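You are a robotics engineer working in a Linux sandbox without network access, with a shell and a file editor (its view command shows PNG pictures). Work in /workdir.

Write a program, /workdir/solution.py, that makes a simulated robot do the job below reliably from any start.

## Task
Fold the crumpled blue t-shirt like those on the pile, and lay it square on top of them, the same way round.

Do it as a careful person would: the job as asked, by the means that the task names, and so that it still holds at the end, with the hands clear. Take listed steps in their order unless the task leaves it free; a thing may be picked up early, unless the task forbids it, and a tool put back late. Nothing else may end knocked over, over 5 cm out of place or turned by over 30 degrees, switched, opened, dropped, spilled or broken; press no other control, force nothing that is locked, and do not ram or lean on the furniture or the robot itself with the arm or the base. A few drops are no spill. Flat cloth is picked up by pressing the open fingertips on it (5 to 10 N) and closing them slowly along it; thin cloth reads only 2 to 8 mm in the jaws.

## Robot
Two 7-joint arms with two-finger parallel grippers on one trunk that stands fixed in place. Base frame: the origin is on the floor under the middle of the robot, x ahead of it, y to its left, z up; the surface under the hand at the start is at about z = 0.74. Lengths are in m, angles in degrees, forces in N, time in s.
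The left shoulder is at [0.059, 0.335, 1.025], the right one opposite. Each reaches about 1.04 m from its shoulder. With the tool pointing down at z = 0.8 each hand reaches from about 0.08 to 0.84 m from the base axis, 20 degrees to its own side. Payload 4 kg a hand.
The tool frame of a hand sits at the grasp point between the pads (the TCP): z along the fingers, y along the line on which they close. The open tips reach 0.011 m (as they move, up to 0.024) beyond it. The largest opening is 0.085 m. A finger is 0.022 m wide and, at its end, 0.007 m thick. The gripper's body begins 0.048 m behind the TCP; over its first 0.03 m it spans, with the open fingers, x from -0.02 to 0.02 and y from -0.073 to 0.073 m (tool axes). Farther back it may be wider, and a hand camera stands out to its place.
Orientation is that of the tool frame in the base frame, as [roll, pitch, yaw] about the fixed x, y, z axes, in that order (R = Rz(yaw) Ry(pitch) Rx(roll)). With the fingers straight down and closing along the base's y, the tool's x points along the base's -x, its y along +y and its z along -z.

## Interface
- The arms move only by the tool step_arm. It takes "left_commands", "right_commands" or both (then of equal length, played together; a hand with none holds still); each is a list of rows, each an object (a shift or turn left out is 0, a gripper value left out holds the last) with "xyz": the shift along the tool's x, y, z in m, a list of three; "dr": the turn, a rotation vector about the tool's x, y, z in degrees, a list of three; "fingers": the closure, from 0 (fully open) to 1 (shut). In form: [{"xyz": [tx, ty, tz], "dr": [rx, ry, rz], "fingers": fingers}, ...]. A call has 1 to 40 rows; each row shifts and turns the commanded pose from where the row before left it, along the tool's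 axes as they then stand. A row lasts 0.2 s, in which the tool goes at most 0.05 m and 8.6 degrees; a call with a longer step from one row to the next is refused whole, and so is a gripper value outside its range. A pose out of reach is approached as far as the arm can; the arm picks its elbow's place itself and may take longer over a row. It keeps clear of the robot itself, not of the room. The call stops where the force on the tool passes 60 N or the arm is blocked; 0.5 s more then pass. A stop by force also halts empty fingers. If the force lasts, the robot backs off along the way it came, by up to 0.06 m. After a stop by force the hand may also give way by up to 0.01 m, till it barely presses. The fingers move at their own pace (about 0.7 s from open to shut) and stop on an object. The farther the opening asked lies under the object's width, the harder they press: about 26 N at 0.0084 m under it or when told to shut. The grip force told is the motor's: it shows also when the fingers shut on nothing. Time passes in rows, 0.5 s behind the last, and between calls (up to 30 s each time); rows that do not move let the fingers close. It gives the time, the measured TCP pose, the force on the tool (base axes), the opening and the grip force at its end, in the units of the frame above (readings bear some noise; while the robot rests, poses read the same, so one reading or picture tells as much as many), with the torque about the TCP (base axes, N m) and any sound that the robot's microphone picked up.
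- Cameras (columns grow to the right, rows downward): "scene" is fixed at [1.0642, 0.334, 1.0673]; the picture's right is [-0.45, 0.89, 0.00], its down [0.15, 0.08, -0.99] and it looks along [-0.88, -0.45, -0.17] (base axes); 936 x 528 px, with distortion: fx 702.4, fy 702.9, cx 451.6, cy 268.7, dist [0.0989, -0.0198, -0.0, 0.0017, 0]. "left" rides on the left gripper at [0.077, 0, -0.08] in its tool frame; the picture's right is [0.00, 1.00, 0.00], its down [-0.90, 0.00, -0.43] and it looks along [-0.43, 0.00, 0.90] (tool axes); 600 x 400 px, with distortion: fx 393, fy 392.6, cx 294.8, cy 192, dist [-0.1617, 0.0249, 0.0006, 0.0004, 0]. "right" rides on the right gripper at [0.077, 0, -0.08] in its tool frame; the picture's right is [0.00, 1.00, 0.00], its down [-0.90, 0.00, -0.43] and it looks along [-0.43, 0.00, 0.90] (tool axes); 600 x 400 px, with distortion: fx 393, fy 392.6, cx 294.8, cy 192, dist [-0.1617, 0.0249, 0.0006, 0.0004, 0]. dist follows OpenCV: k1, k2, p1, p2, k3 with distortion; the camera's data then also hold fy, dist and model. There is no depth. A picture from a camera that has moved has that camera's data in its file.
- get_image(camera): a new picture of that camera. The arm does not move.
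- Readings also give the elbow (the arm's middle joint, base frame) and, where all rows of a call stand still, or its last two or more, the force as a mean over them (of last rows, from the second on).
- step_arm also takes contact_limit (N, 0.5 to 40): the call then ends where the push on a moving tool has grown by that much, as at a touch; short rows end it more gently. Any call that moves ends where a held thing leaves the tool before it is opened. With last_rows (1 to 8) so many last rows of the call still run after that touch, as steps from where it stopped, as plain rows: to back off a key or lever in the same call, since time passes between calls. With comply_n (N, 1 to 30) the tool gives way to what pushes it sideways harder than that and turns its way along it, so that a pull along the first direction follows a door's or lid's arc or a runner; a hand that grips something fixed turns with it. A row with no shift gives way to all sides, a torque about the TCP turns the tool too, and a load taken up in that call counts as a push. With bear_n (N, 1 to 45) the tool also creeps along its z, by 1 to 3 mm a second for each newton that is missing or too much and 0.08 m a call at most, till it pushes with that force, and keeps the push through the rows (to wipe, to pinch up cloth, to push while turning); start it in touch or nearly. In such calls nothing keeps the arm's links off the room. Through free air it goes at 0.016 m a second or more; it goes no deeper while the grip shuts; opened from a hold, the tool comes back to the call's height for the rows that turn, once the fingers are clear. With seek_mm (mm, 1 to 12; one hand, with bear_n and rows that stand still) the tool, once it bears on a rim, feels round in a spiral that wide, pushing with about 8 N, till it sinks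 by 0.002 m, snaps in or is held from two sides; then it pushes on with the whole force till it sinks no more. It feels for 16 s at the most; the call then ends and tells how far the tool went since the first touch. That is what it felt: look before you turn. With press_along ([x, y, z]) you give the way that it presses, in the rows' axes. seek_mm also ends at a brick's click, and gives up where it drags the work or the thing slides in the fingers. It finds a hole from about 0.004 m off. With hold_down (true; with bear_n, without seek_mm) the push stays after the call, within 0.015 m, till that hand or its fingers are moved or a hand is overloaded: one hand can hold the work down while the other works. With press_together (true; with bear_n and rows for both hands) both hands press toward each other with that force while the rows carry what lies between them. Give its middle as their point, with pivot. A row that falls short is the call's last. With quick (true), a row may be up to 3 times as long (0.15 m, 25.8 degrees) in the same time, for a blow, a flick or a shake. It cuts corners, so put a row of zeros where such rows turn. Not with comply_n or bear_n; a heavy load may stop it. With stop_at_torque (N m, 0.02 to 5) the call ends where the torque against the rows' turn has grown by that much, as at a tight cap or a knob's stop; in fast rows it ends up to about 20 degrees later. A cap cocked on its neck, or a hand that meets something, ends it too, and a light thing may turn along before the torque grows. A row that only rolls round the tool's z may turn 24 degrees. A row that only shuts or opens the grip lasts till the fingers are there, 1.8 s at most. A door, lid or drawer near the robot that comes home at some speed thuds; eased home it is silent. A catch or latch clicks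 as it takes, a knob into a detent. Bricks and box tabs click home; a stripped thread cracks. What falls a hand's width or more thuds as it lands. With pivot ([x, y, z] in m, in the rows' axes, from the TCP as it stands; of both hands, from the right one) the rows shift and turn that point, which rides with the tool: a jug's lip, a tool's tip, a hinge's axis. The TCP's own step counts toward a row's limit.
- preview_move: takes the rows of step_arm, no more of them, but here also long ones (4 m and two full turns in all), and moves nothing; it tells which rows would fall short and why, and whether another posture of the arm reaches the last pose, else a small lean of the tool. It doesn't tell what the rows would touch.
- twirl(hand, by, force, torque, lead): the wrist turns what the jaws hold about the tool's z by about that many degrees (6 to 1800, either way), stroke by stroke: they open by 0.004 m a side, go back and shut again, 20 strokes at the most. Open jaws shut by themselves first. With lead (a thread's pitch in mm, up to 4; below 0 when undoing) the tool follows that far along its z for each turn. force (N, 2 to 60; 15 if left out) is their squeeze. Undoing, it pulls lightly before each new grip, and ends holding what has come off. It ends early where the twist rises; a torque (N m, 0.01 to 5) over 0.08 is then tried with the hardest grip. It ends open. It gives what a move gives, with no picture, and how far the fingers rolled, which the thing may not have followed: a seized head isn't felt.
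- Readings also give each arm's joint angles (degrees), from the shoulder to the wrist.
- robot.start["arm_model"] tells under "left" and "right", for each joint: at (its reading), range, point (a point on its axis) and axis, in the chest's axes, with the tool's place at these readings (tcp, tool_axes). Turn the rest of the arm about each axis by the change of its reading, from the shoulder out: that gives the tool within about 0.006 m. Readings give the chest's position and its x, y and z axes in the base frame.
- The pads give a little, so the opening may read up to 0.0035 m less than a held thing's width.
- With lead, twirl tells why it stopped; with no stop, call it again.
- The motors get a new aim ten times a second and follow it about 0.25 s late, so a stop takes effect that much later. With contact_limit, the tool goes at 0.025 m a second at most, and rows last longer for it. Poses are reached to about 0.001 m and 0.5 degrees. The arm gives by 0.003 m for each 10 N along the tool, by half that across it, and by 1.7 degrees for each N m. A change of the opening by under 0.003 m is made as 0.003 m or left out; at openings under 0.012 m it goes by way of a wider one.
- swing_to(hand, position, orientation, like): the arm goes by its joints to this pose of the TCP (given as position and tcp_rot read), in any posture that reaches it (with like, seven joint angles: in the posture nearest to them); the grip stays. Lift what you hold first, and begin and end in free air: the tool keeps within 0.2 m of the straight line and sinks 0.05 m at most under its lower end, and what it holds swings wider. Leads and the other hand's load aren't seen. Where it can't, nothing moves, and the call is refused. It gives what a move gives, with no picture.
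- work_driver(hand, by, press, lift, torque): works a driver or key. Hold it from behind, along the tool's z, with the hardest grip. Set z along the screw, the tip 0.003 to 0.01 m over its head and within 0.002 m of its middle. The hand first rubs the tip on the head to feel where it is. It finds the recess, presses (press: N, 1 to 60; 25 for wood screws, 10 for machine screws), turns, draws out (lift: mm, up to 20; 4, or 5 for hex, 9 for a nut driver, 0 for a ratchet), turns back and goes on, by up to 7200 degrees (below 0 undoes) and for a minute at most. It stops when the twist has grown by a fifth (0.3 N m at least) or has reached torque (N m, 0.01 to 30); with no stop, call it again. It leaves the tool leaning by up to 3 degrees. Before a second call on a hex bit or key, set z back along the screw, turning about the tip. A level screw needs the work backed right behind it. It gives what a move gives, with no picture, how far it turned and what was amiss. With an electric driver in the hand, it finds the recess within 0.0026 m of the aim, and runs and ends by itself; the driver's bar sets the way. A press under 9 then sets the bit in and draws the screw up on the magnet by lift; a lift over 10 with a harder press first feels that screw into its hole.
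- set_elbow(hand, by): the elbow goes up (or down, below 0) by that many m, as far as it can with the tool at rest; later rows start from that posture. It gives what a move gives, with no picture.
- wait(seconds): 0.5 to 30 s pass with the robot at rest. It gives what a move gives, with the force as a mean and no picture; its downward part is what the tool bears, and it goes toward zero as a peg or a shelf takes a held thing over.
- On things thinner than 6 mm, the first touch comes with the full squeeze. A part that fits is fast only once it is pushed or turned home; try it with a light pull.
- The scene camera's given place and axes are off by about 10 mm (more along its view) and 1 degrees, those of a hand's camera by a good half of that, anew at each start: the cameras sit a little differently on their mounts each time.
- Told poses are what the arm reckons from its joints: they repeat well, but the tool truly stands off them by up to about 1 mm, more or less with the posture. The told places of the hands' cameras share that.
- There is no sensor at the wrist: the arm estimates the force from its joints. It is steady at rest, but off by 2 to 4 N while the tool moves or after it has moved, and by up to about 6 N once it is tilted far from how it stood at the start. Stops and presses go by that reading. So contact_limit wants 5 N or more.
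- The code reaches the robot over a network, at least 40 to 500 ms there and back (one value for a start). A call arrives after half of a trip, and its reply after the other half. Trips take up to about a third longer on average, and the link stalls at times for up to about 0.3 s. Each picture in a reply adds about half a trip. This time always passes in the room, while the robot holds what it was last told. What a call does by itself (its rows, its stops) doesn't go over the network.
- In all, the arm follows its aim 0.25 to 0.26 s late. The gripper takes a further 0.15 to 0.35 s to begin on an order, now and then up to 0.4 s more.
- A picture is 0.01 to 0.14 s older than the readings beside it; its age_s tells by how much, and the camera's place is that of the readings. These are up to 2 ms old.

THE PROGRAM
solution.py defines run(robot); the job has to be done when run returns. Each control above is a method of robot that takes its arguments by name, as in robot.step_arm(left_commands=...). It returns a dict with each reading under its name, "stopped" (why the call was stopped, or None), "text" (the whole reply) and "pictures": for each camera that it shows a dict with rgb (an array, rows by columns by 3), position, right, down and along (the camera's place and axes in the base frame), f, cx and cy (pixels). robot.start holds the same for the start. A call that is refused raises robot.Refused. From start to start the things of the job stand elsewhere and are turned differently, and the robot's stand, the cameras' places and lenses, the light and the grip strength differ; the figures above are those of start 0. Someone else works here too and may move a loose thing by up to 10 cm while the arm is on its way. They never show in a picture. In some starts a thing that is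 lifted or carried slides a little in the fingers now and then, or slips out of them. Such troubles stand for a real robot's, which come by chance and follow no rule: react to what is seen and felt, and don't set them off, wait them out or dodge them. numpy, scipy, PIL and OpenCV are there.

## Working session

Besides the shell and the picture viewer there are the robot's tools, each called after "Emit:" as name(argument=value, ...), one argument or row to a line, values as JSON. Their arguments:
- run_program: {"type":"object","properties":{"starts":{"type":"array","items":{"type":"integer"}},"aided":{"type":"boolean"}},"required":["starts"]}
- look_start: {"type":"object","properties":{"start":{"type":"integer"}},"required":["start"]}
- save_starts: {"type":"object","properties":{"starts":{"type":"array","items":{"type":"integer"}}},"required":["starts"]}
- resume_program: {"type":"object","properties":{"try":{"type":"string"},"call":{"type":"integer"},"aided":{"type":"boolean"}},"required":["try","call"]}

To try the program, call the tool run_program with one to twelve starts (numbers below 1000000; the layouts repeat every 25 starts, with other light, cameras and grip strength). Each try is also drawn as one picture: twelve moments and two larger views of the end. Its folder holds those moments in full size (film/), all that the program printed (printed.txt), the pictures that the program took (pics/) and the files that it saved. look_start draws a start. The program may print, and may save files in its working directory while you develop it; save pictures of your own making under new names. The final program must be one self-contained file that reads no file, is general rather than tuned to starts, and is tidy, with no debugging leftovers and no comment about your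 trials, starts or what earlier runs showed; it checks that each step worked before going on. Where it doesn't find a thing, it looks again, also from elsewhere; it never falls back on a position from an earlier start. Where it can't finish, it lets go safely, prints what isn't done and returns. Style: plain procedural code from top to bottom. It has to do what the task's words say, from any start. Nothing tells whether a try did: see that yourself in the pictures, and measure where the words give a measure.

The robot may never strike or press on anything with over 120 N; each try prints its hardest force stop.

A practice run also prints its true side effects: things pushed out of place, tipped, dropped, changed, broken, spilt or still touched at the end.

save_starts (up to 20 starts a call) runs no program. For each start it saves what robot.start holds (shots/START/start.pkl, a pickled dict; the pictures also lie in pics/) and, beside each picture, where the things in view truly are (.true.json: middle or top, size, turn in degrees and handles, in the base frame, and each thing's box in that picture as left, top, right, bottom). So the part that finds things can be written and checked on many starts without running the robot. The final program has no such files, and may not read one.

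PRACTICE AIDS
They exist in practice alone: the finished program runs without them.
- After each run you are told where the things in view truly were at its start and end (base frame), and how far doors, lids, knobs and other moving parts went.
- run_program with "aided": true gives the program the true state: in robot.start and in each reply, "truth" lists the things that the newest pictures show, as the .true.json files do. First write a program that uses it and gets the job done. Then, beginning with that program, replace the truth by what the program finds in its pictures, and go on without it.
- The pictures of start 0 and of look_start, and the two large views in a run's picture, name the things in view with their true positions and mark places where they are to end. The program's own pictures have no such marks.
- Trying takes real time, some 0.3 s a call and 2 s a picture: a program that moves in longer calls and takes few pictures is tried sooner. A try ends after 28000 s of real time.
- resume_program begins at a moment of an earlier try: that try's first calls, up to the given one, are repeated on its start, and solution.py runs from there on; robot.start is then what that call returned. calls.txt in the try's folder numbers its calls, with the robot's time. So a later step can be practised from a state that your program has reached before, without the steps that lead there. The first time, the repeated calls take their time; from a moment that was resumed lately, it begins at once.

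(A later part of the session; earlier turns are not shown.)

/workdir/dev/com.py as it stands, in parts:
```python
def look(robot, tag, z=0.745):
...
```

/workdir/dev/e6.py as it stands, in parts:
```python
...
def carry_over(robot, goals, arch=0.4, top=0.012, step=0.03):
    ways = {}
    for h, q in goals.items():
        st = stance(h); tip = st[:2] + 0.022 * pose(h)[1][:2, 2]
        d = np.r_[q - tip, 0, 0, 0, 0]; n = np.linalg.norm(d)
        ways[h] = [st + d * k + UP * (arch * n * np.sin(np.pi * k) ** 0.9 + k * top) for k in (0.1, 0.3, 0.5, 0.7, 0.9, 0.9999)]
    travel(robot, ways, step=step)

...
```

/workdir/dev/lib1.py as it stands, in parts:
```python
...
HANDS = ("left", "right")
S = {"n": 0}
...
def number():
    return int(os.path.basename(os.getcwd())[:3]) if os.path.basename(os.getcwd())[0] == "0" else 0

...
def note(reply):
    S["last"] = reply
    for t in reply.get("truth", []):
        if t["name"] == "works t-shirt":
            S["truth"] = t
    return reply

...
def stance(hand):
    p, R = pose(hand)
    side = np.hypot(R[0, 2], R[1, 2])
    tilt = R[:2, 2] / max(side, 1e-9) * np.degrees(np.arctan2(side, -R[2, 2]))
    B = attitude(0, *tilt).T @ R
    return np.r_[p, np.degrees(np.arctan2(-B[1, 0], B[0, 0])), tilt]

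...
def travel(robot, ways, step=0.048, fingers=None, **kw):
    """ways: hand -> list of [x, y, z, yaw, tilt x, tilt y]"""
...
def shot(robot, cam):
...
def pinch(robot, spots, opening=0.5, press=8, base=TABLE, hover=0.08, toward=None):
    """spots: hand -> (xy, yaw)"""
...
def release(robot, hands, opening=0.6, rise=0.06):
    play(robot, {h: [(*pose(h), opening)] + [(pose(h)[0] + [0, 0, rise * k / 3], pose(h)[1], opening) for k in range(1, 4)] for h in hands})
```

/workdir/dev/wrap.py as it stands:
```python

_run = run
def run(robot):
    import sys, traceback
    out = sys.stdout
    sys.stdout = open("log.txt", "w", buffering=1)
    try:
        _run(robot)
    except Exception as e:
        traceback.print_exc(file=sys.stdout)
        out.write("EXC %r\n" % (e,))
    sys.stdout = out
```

View /workdir/dev/m.png

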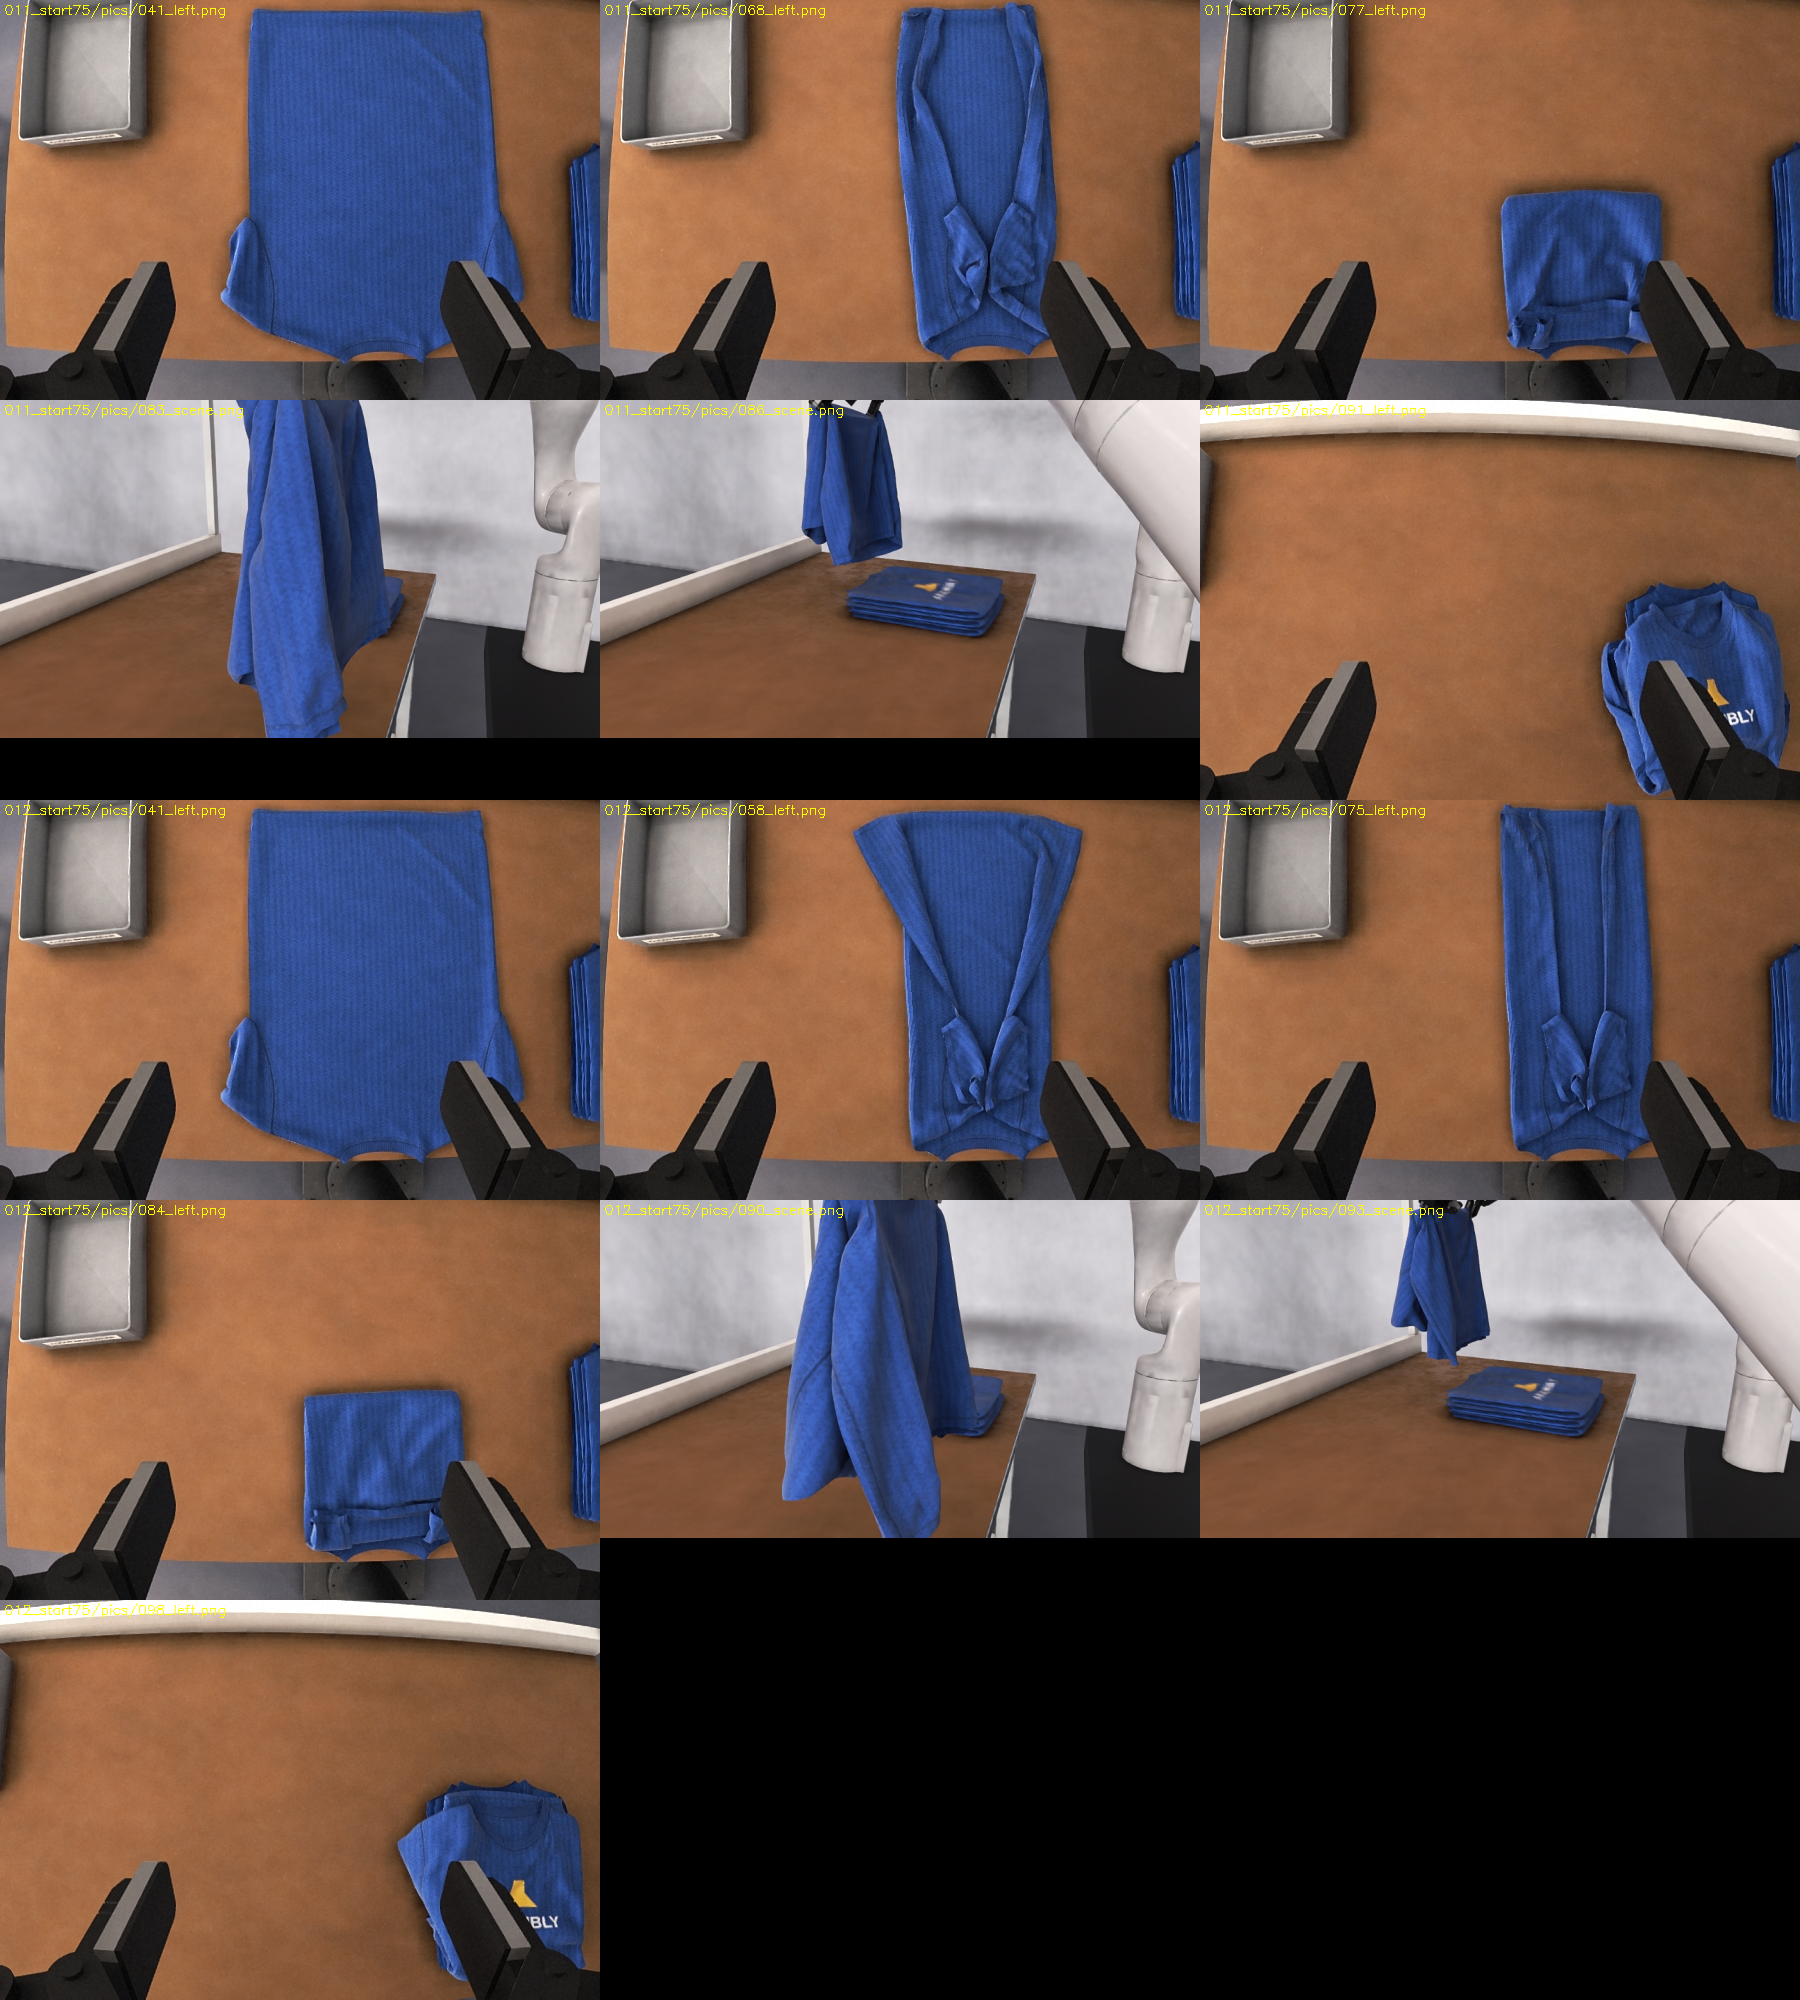

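```bash
cd /workdir/runs; python3 - <<'E'
import cv2,numpy as np,glob
ims=[]
for r in ('011_start75','012_start75'):
    f=sorted(glob.glob(r+'/pics/*right.png'))[-1]
    a=cv2.imread(f)[120:400,200:520]; a=cv2.resize(a,(640,560),interpolation=cv2.INTER_CUBIC)
    s=sorted(glob.glob(r+'/pics/*scene.png'))[-1]
    b=cv2.resize(cv2.imread(s)[0:300,230:600],(690,560),interpolation=cv2.INTER_CUBIC)
    c=sorted(glob.glob(r+'/film/*'))[-1]; print(sorted(glob.glob(r+'/film/*'))[-4:])
    c=cv2.resize(cv2.imread(sorted(glob.glob(r+'/film/*'))[-1]),(840,560))
    ims.append(np.hstack([a,b,c]))
cv2.imwrite('../dev/m.png',np.vstack(ims))
E
```

```text
['011_start75/film/08_179s.png', '011_start75/film/09_186s.png', '011_start75/film/10_204s.png', '011_start75/film/11_204s.png']
['012_start75/film/08_195s.png', '012_start75/film/09_195s.png', '012_start75/film/10_215s.png', '012_start75/film/11_215s.png']
```

View /workdir/dev/m.png

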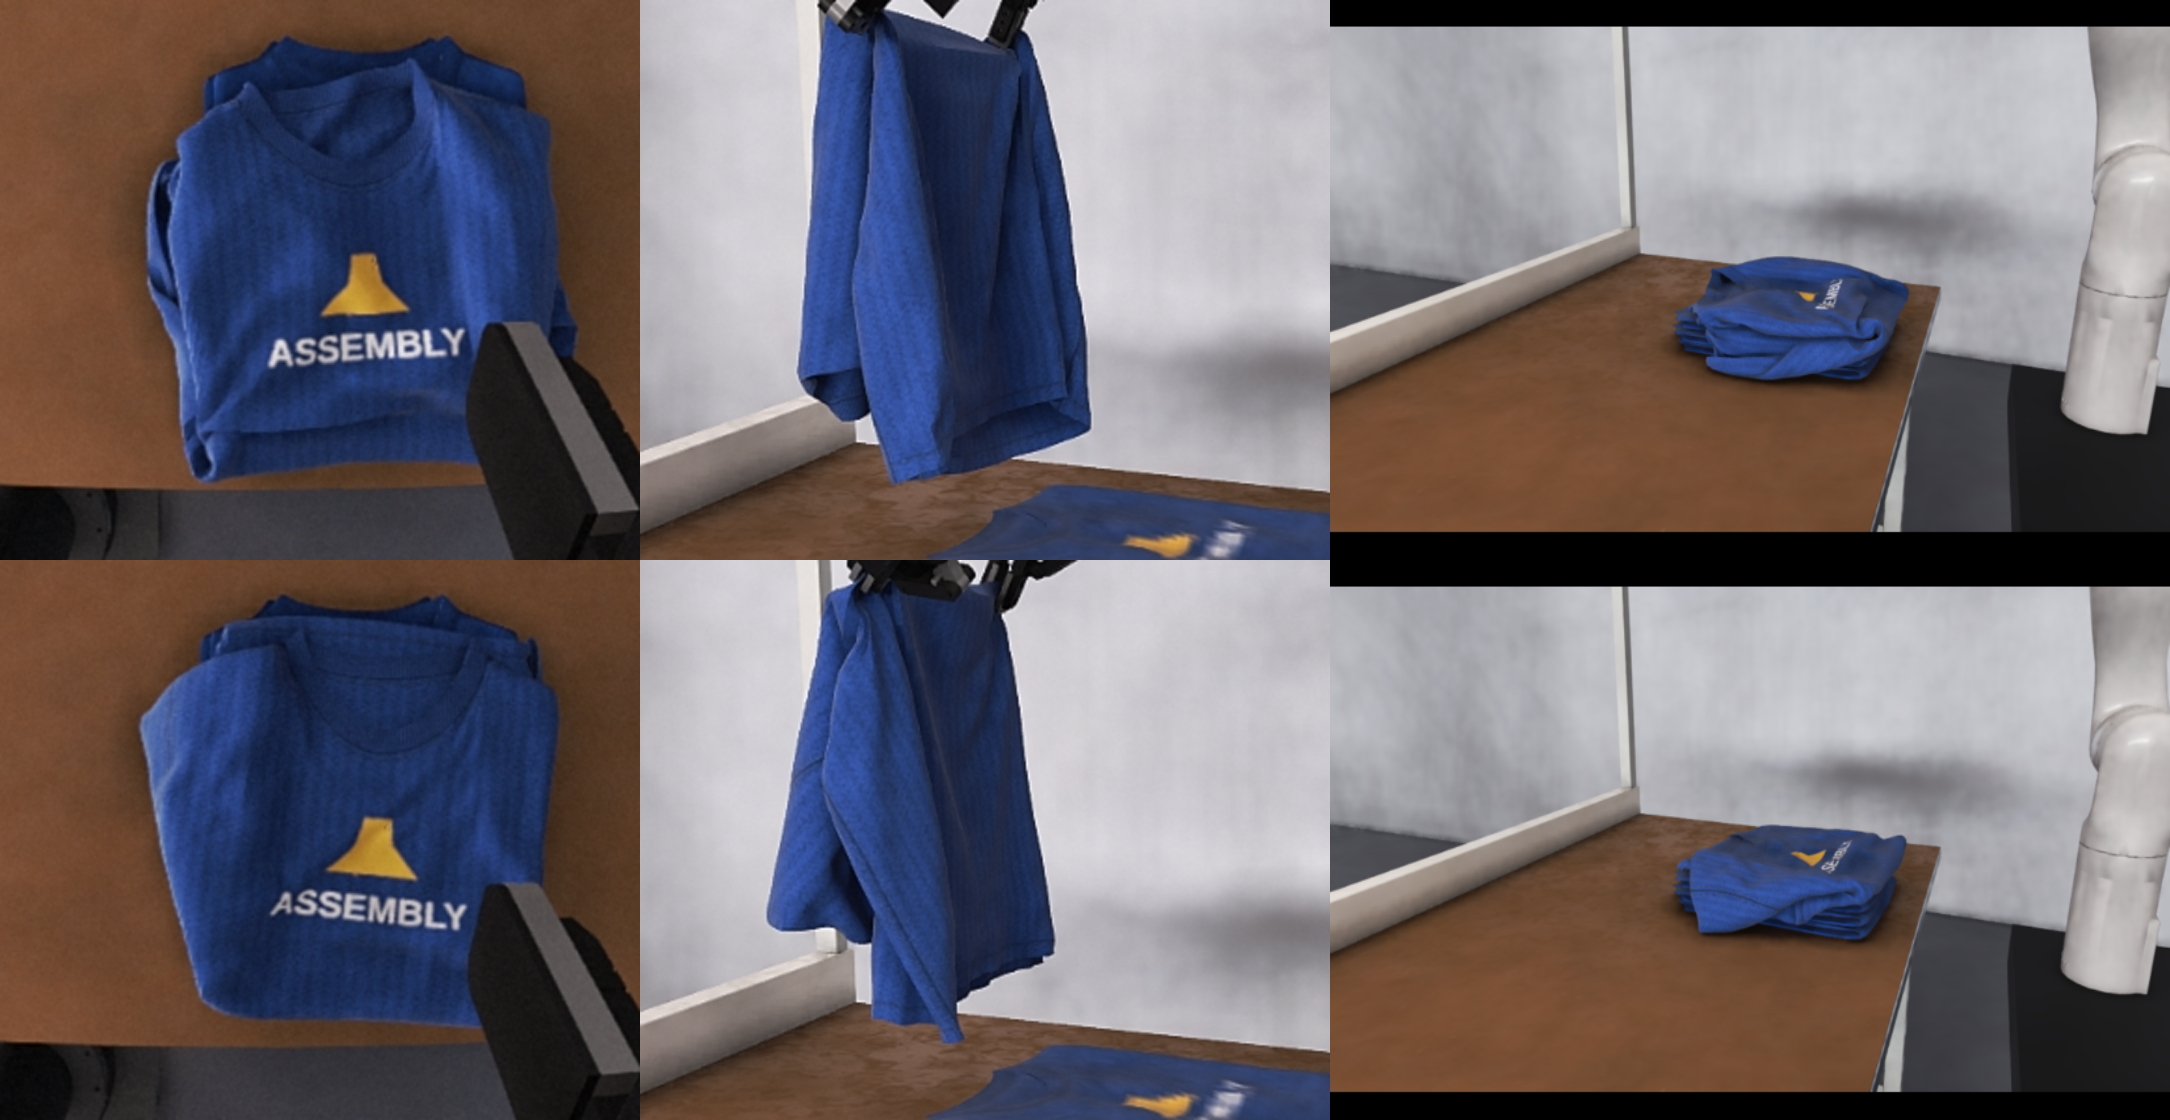

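```bash
cd /workdir/dev; sed -n 48,56p ../runs/012_start75/calls.txt; head -3 ../runs/012_start75/calls.txt
python3 - <<'E'
s=open('e6.py').read()
open('com.py','a').write(s[:s.index("def run")])
E
cat > e7.py <<'E'
def run(robot):
    note(robot.start)
    v = number() - 13
    pile = S["pile"] = [0.539, -0.44]
    xf = S["xf"] = pile[0] - 0.24
    yc = S["yc"] = pile[1] + 0.54
    o = np.array([0.299, 0.091]); t = np.array([1.0, 0.0166]); s = np.array([-t[1], t[0]])
    def at(a, b): return o + t * a + s * b
    SG = (("left", 1), ("right", -1))
    e = {1: 0.137, -1: 0.1475}; Th = 0.681
    L = 0.372
    pinch(robot, {h: (at(Th - 0.02, sg * (e[sg] - 0.02)), 0) for h, sg in SG}, toward=at(0.3, 0))
    carry_over(robot, {h: at(2 * L - Th + 0.02 + 0.07, sg * (e[sg] - 0.025)) for h, sg in SG}, arch=0.4, top=0.025)
    release(robot, HANDS)
    out = look(robot, "half", 0.755)
    T, Sd = (out - o) @ t, (out - o) @ s
    Tf = np.percentile(T[(np.abs(Sd) < 0.11) & (T > 0.25)], 50)
    e = {sg: (sg * Sd)[np.abs(T - Tf + 0.04) < 0.015].max() for sg in (1, -1)}
    print("half", Tf, e)
    inset, depth, opening, press = [(0.055, 0.03, 0.2, 12), (0.03, 0.02, 0.2, 12), (0.03, 0.015, 0.4, 10)][v]
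    pinch(robot, {h: (at(Tf - depth, sg * (e[sg] - inset)), sg * 90) for h, sg in SG}, opening=opening, press=press, toward=at(0.2, 0))
    st = {h: stance(h) for h in HANDS}
    sep = st["left"][1] - st["right"][1]
    def both(pts):
        return {h: [[x, y + sg * sep / 2, z, st[h][3]] for x, y, z in pts] for h, sg in SG}
    y0 = (st["left"][1] + st["right"][1]) / 2; x0 = st["left"][0]
    far = pile[0] + 0.186
    if v < 2:
        travel(robot, both([(x0 - 0.03, y0, 0.86), (x0 - 0.25, y0, 1.08), (x0 - 0.25, y0, 1.2), (far, pile[1], 1.21)]), step=0.04)
        shot(robot, "scene")
        travel(robot, both([(far + 0.02, pile[1], 0.80 + 0.39), (far - 0.04, pile[1], 0.80 + 0.34), (far - 0.2, pile[1], 0.80 + 0.18), (far - 0.32, pile[1], 0.80 + 0.07), (far - 0.35, pile[1], 0.80 + 0.04)]), step=0.025)
        release(robot, HANDS)
        S["yc"] = pile[1] + 0.15
        look(robot, "end", 0.81)
    else:
        travel(robot, both([(x0 + 0.03, y0, 0.79), (0.93, y0, 0.79)]), step=0.03)
        shot(robot, "scene")
        travel(robot, both([(0.90, y0, 0.84), (0.80, y0, 0.87), (0.55, y0, 0.87)]), step=0.03)
        shot(robot, "scene")
        travel(robot, both([(0.35, y0, 0.85), (0.22, y0, 0.82), (0.22, y0, 0.79)]), step=0.03)
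        release(robot, HANDS)
        S["xf"] = 0.2
        look(robot, "rolled", 0.755)
E
cat lib1.py com.py e7.py wrap.py > ../solution.py
```

```text
48 155.3 s step_arm
49 157.3 s step_arm
50 159.4 s step_arm
51 161.7 s step_arm
52 165.2 s step_arm
53 165.3 s get_image
54 165.4 s get_image
55 169.5 s step_arm
56 173.3 s step_arm
1 8.9 s swing_to
2 16.4 s swing_to
3 19.1 s step_arm
```

```bash
cd /workdir && ls runs | tail -30 && cat dev/lib1.py && cat dev/com.py
```

```text
006_start71
006_start9
007_start0
007_start2
007_start21
007_start25
007_start27
007_start34
007_start46
007_start50
007_start52
007_start59
007_start71
007_start9
008_start0
008_start100
008_start125
008_start150
008_start175
008_start200
008_start225
008_start25
008_start250
008_start275
008_start50
008_start75
009_start0
010_start75
011_start75
012_start75
import time, sys, os
import numpy as np
import cv2
from scipy import ndimage
from scipy.spatial.transform import Rotation as Rot

HANDS = ("left", "right")
S = {"n": 0}
SH = {"left": np.array([0.059, 0.335, 1.025]), "right": np.array([0.059, -0.335, 1.025])}
DOWN = np.diag([1.0, -1.0, -1.0])
TABLE = 0.74
RES = 0.002
X0, X1, Y0, Y1 = 0.05, 1.2, -1.15, 1.25

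def number():
    return int(os.path.basename(os.getcwd())[:3]) if os.path.basename(os.getcwd())[0] == "0" else 0

def variant():
    return int(os.getcwd().split("start")[-1].split("_")[0])

def note(reply):
    S["last"] = reply
    for t in reply.get("truth", []):
        if t["name"] == "works t-shirt":
            S["truth"] = t
    return reply

def pose(hand):
    r = S["last"]
    return np.array(r[hand + "_position"], float), Rot.from_euler("xyz", r[hand + "_tcp_rot"], degrees=True).as_matrix()

def brief(r, hands):
    return " ".join("%s p%s F%s w%.4f q%s" % (h[0], r[h + "_position"], r[h + "_force"], r[h + "_gripper_width"], [int(a) for a in r[h + "_joint angles"]]) for h in hands)

def extra(r):
    return [l for l in r["text"].split("\n") if not l.startswith(("t:", "left_", "right_", "chest", "left joints", "right joints"))]

def attitude(yaw, tx, ty):
    return (Rot.from_rotvec([ty, -tx, 0], degrees=True) * Rot.from_euler("z", yaw, degrees=True)).as_matrix() @ DOWN

def stance(hand):
    p, R = pose(hand)
    side = np.hypot(R[0, 2], R[1, 2])
    tilt = R[:2, 2] / max(side, 1e-9) * np.degrees(np.arctan2(side, -R[2, 2]))
    B = attitude(0, *tilt).T @ R
    return np.r_[p, np.degrees(np.arctan2(-B[1, 0], B[0, 0])), tilt]

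def azimuth(hand, p):
    return np.degrees(np.arctan2(p[1] - SH[hand][1], p[0] - SH[hand][0]))

def within_reach(hand, st):
    """The stance, tilted toward or away from the shoulder as far as the arm needs, and by how much it still misses."""
    d = st[:3] - SH[hand]
    more = np.arange(-50, 121, 0.5)
    tilt = st[4:] + more[:, None] * d[:2] / np.linalg.norm(d[:2])
    size = np.radians(np.linalg.norm(tilt, axis=1)) + 1e-9
    z = np.column_stack([np.radians(tilt) * (np.sin(size) / size)[:, None], -np.cos(size)])
    w = d - 0.31 * z
    n = np.linalg.norm(w, axis=1)
    u = w / n[:, None]
    a = np.arccos(np.clip((n * n + 0.314 ** 2 - 0.421 ** 2) / (2 * n * 0.314), -1, 1))
    up = np.array([0, 0, 1.0]) - u * u[:, 2:]
    up /= np.linalg.norm(up, axis=1)[:, None]
    ahead, below = (z * u).sum(1), -(z * up).sum(1)
    bend = np.degrees(np.arctan2(below, ahead) - a)
    steep = np.degrees(size) - (55 + 350 * max(st[2] - TABLE - 0.04, 0))
    miss = np.maximum(n - 0.71, 0) + np.maximum(0.28 - n, 0) + 0.005 * np.maximum(np.abs(bend - 59) - 47, 0) + 0.02 * np.maximum(steep, 0)
    k = np.argmin(3000 * miss + np.abs(more))
    return np.r_[st[:4], tilt[k]], miss[k]

def play(robot, tracks, **kw):
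    cmds = {}
    for h, track in tracks.items():
        p, R = pose(h)
        cmds[h + "_commands"] = rows = []
        for q, Q, f in track:
            rows.append({"xyz": (R.T @ (q - p)).tolist(), "dr": Rot.from_matrix(R.T @ Q).as_rotvec(degrees=True).tolist()})
            if f is not None:
                rows[-1]["fingers"] = float(f)
            p, R = q, Q
    t0 = time.time(); s0 = S["last"]["t"]
    r = note(robot.step_arm(**cmds, **kw))
    S["n"] += 1
    err = {h[0]: np.round(1000 * (pose(h)[0] - tr[-1][0]), 1).tolist() for h, tr in tracks.items()}
    print("#%d play %d t=%.1f dt=%.1f real=%.1f" % (S["n"], len(rows), r["t"], r["t"] - s0, time.time() - t0), r["stopped"], "err", err, brief(r, tracks), extra(r), flush=True)
    return r

def full(w):
    return np.r_[w, np.zeros(6 - len(w))]

def travel(robot, ways, step=0.048, fingers=None, **kw):
    """ways: hand -> list of [x, y, z, yaw, tilt x, tilt y]"""
    legs = len(next(iter(ways.values())))
    s = np.linspace(0, legs, 30 * legs + 1)
    dense = {}
    for h, w in ways.items():
        w = np.vstack([stance(h)] + [full(a) for a in w])
        d = np.column_stack([np.interp(s, np.arange(legs + 1), w[:, k]) for k in range(6)])
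        fit = [within_reach(h, q) for q in d[1:]]
        worst = max(fit, key=lambda f: f[1])
        if worst[1] > 0.015: print("  beyond reach", h, worst[1].round(3), worst[0].round(2))
        dense[h] = np.vstack([d[0]] + [f[0] for f in fit])
    turn = 24.0 if kw.get("quick") else 8.0
    pace = np.repeat(np.broadcast_to(step, legs), 30)
    cost = np.max([np.maximum(np.linalg.norm(np.diff(d[:, :3], axis=0), axis=1) / pace, Rot.from_matrix([attitude(*a[3:]).T @ attitude(*b[3:]) for a, b in zip(d, d[1:])]).magnitude() / np.radians(turn)) for d in dense.values()], axis=0)
    clock = np.r_[0, np.cumsum(cost + 1e-6)]
    ticks = np.linspace(0, clock[-1], int(clock[-1]) + 2)[1:]
    tracks = {}
    for h, d in dense.items():
        q = np.column_stack([np.interp(ticks, clock, d[:, k]) for k in range(6)])
        tracks[h] = [(a[:3], attitude(*a[3:]), (fingers or {}).get(h)) for a in q]
    done = 0
    while done < len(ticks):
        part = {}
        for h, tr in tracks.items():
            part[h] = tr[done:done + 39]
            if done:
                part[h] = [tr[done - 1]] + part[h]
        r = play(robot, part, **kw)
        done += 39
        if r["stopped"]:
            break
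    return r

def rod(a, t):
    K = np.array([[0, -a[2], a[1]], [a[2], 0, -a[0]], [-a[1], a[0], 0]])
    return np.eye(3) + np.sin(t) * K + (1 - np.cos(t)) * K @ K

def fk(hand, q):
    m = S["model"][hand]; c = S["chest"]
    R = np.eye(3); t = np.zeros(3); P = []; A = []
    for i in range(7):
        p, a = np.array(m["point"][i]) + c, np.array(m["axis"][i])
        P.append(R @ p + t); A.append(R @ a)
        Q = rod(a, np.radians(q[i] - m["at"][i]))
        t = t + R @ (p - Q @ p); R = R @ Q
    p = R @ (np.array(m["tcp"]) + c) + t; P = np.array(P); A = np.array(A)
    return p, R @ np.array(m["tool_axes"]).T, np.vstack([np.cross(A, p - P).T, A.T]), P

def ik(hand, p, R):
    az = azimuth(hand, p - 0.31 * R[:, 2])
    q = np.array([-az if hand == "left" else az, 20, 0, 80, 0, 60, 0.0])
    for _ in range(60):
        a, B, J, _ = fk(hand, q)
        e = np.r_[p - a, Rot.from_matrix(R @ B.T).as_rotvec()]
        if np.abs(e).max() < 1e-3: break
        J[:, 2] = 0
        dq = np.degrees(J.T @ np.linalg.solve(J @ J.T + 1e-3 * np.eye(6), e))
        q = q + dq * min(1, 15 / np.abs(dq).max())
        q[3] = max(q[3], 5)
    return q

def swing(robot, hand, st):
    st = within_reach(hand, full(st))[0]
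    p, R = st[:3], attitude(*st[3:])
    t0 = time.time(); s0 = S["last"]["t"]
    q = ik(hand, p, R)
    r = note(robot.swing_to(hand=hand, position=p.tolist(), orientation=Rot.from_matrix(R).as_euler("xyz", degrees=True).tolist(), like=q.tolist()))
    S["n"] += 1
    print("#%d swing t=%.1f dt=%.1f real=%.1f" % (S["n"], r["t"], r["t"] - s0, time.time() - t0), np.round(q), r["stopped"], brief(r, [hand]), extra(r), flush=True)

def shot(robot, cam):
    r = robot.get_image(camera=cam)
    S["n"] += 1
    for t in r.get("truth", []):
        if t["name"] == "works t-shirt":
            S["truth"] = t
    t = S.get("truth", {})
    print("#%d shot" % S["n"], cam, t.get("own_corners"), t.get("neck"), t.get("lies_open"), t.get("top_z"), t.get("corners"), flush=True)
    return r["pictures"][cam]

def project(pic, P):
    d = P - pic["position"]
    z = d @ pic["along"]
    x, y = d @ pic["right"] / np.maximum(z, 1e-3), d @ pic["down"] / np.maximum(z, 1e-3)
    k1, k2, p1, p2, k3 = pic["dist"]
    r2 = x * x + y * y
    g = 1 + k1 * r2 + k2 * r2 ** 2 + k3 * r2 ** 3
    u = pic["f"] * (x * g + 2 * p1 * x * y + p2 * (r2 + 2 * x * x)) + pic["cx"]
    v = pic["fy"] * (y * g + p1 * (r2 + 2 * y * y) + 2 * p2 * x * y) + pic["cy"]
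    h, w = pic["rgb"].shape[:2]
    return u, v, (z > 0.02) & (r2 < 1.6) & (u >= 0) & (u <= w - 1) & (v >= 0) & (v <= h - 1)

GX, GY = np.meshgrid(np.arange(X1, X0, -RES), np.arange(Y1, Y0, -RES), indexing="ij")

def to_cell(xy):
    xy = np.asarray(xy, float)
    return np.stack([(Y1 - xy[..., 1]) / RES, (X1 - xy[..., 0]) / RES], axis=-1)

def to_xy(cell):
    cell = np.asarray(cell, float)
    return np.stack([X1 - cell[..., 1] * RES, Y1 - cell[..., 0] * RES], axis=-1)

def plan_view(pics, z):
    """The pictures as one map of the plane at height z, with blue-ness."""
    P = np.dstack([GX, GY, np.full_like(GX, z)])
    out = np.zeros(GX.shape + (3,), np.uint8)
    best = np.full(GX.shape, np.inf)
    for pic in pics:
        u, v, ok = project(pic, P)
        im = cv2.remap(pic["rgb"], u.astype("f"), v.astype("f"), cv2.INTER_LINEAR)
        d = P - pic["position"]
        plain = (np.abs(blueness(im)) < 0.15) & (v > 0.55 * pic["rgb"].shape[0])
        plain = cv2.dilate(cv2.morphologyEx(plain.astype(np.uint8), cv2.MORPH_OPEN, np.ones((7, 7))), np.ones((13, 13)))
        cost = (d * d).sum(2) / np.abs(d[..., 2]) + 3 * plain
        use = ok & (cost < best)
        out[use], best[use] = im[use], cost[use]
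    return out

def blueness(im):
    im = cv2.GaussianBlur(im.astype(np.float32), (0, 0), 0.8)
    return (im[..., 2] - im[..., 0]) / (im[..., 2] + im[..., 0] + 30)

def cloth_mask(im):
    b = blueness(im)
    sure = b > 0.25
    m = (b > 0.05) & (cv2.dilate(sure.astype(np.uint8), np.ones((3, 3))) > 0)
    return ndimage.binary_fill_holes(cv2.morphologyEx(m.astype(np.uint8), cv2.MORPH_OPEN, np.ones((3, 3))))

def outline(mask):
    c = max(cv2.findContours(mask.astype(np.uint8), cv2.RETR_EXTERNAL, cv2.CHAIN_APPROX_NONE)[0], key=cv2.contourArea)
    return to_xy(c[:, 0])

def pinch(robot, spots, opening=0.5, press=8, base=TABLE, hover=0.08, toward=None):
    """spots: hand -> (xy, yaw)"""
    for attempt in range(3):
        ways = {}
        for h, (xy, yaw) in spots.items():
            st = within_reach(h, full([*xy, base + 0.035, yaw]))[0]
            lean = np.hypot(*st[4:])
            if lean > 6:
                st[3] = azimuth(h, xy)
            st[:3] = np.array([*xy, base + 0.009 + 0.011 * np.sin(np.radians(lean))]) - 0.022 * attitude(*st[3:])[:, 2]
            ways[h] = [st + [0, 0, hover if attempt == 0 else 0.02, 0, 0, 0], st]
        travel(robot, ways, fingers={h: opening for h in spots})
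        down = -np.mean([pose(h)[1][2] for h in spots], axis=0)
        r = play(robot, {h: [(*pose(h), f) for f in [opening] * 5 + [1.0, 1.0]] for h in spots}, bear_n=press, press_along=(down / np.linalg.norm(down)).tolist())
        spots = {h: (xy + 0.008 * (toward - xy) / np.linalg.norm(toward - xy) if toward is not None else xy, yaw) for h, (xy, yaw) in spots.items() if r[h + "_gripper_width"] < 0.0015}
        if not spots:
            return True
        print("  missed", list(spots))
        release(robot, list(spots), opening, 0.02)
    return False

def release(robot, hands, opening=0.6, rise=0.06):
    play(robot, {h: [(*pose(h), opening)] + [(pose(h)[0] + [0, 0, rise * k / 3], pose(h)[1], opening) for k in range(1, 4)] for h in hands})

def look(robot, tag, z=0.745):
    xf, yc = S["xf"], S["yc"]
    travel(robot, {h: [stance(h) * [1, 1, 0, 1, 1, 1] + [0, 0, max(stance(h)[2], 0.95), 0, 0, 0], [xf + 0.24, yc + s * 0.15, 1.36, 0, 30]] for h, s in (("left", 1), ("right", -1))}, fingers={"left": 0, "right": 0})
    pics = [shot(robot, h) for h in HANDS]
    im = plan_view(pics, z)
    cv2.imwrite("o_%03d_%s.png" % (S["n"], tag), im[:, :, ::-1])
    m = cloth_mask(im) & (GY > S["pile"][1] + 0.18) & (GX < xf + 0.76)
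    S["mask"] = m
    S["c"] = np.array(S["truth"]["own_corners"])
    return outline(m) if m.any() else None

def inside(p, d=0.02, r=0.05):
    near = S["mask"] & (np.hypot(GX - p[0], GY - p[1]) < r)
    if not near.any():
        return p[:2]
    v = np.array([GX[near].mean(), GY[near].mean()]) - p[:2]
    return p[:2] + d * v / np.linalg.norm(v)

def spread(robot, most):
    a, b = stance("left"), stance("right")
    d = (a - b) * [1, 1, 0, 0, 0, 0]; n = np.linalg.norm(d); d /= n
    if most > n + 0.005:
        r = travel(robot, {"left": [a + d * (most - n) / 2], "right": [b - d * (most - n) / 2]}, contact_limit=6)
    a, b = stance("left"), stance("right")
    sep = np.linalg.norm((a - b)[:2])
    print("spread", n, sep)
    return sep - 0.02

def lay(robot, most, x0, x1, hang, slide=0.0):
    yc = S["yc"]
    a, b = stance("left"), stance("right")
    sep = np.linalg.norm((a - b)[:2]) - 0.01
    def both(pts):
        return {h: [[x, yc + s * sep / 2, z, 0] for x, z in pts] for h, s in (("left", 1), ("right", -1))}
    top = TABLE + hang + 0.05
    while max(within_reach(h, full(w[0]))[1] for h, w in both([(x0, top)]).items()) > 0.001:
        x0 += 0.01 * np.sign(0.6 - x0)
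    print("lay from", x0)
    w = both([((a[0] + b[0] + 2 * x0) / 4, top - 0.1), (x0, top)])
    w["left"].insert(0, a + [0, 0, 0.15, 0, 0, 0]); w["right"].insert(0, b + [0, 0, 0.15, 0, 0, 0])
    travel(robot, w)
    sep = spread(robot, most)
    shot(robot, "scene")
    way = np.sign(x1 - x0)
    travel(robot, both([(x0 + way * 0.06, TABLE + hang - 0.03), (x0 + (x1 - x0) * 0.5, TABLE + hang * 0.48), (x1 - way * 0.05, TABLE + 0.07), (x1, TABLE + 0.035)]), step=0.04)
    release(robot, HANDS)

UP = np.array([0, 0, 1.0, 0, 0, 0])

def carry_over(robot, goals, arch=0.4, top=0.012, step=0.03):
    ways = {}
    for h, q in goals.items():
        st = stance(h); tip = st[:2] + 0.022 * pose(h)[1][:2, 2]
        d = np.r_[q - tip, 0, 0, 0, 0]; n = np.linalg.norm(d)
        ways[h] = [st + d * k + UP * (arch * n * np.sin(np.pi * k) ** 0.9 + k * top) for k in (0.1, 0.3, 0.5, 0.7, 0.9, 0.9999)]
    travel(robot, ways, step=step)
```

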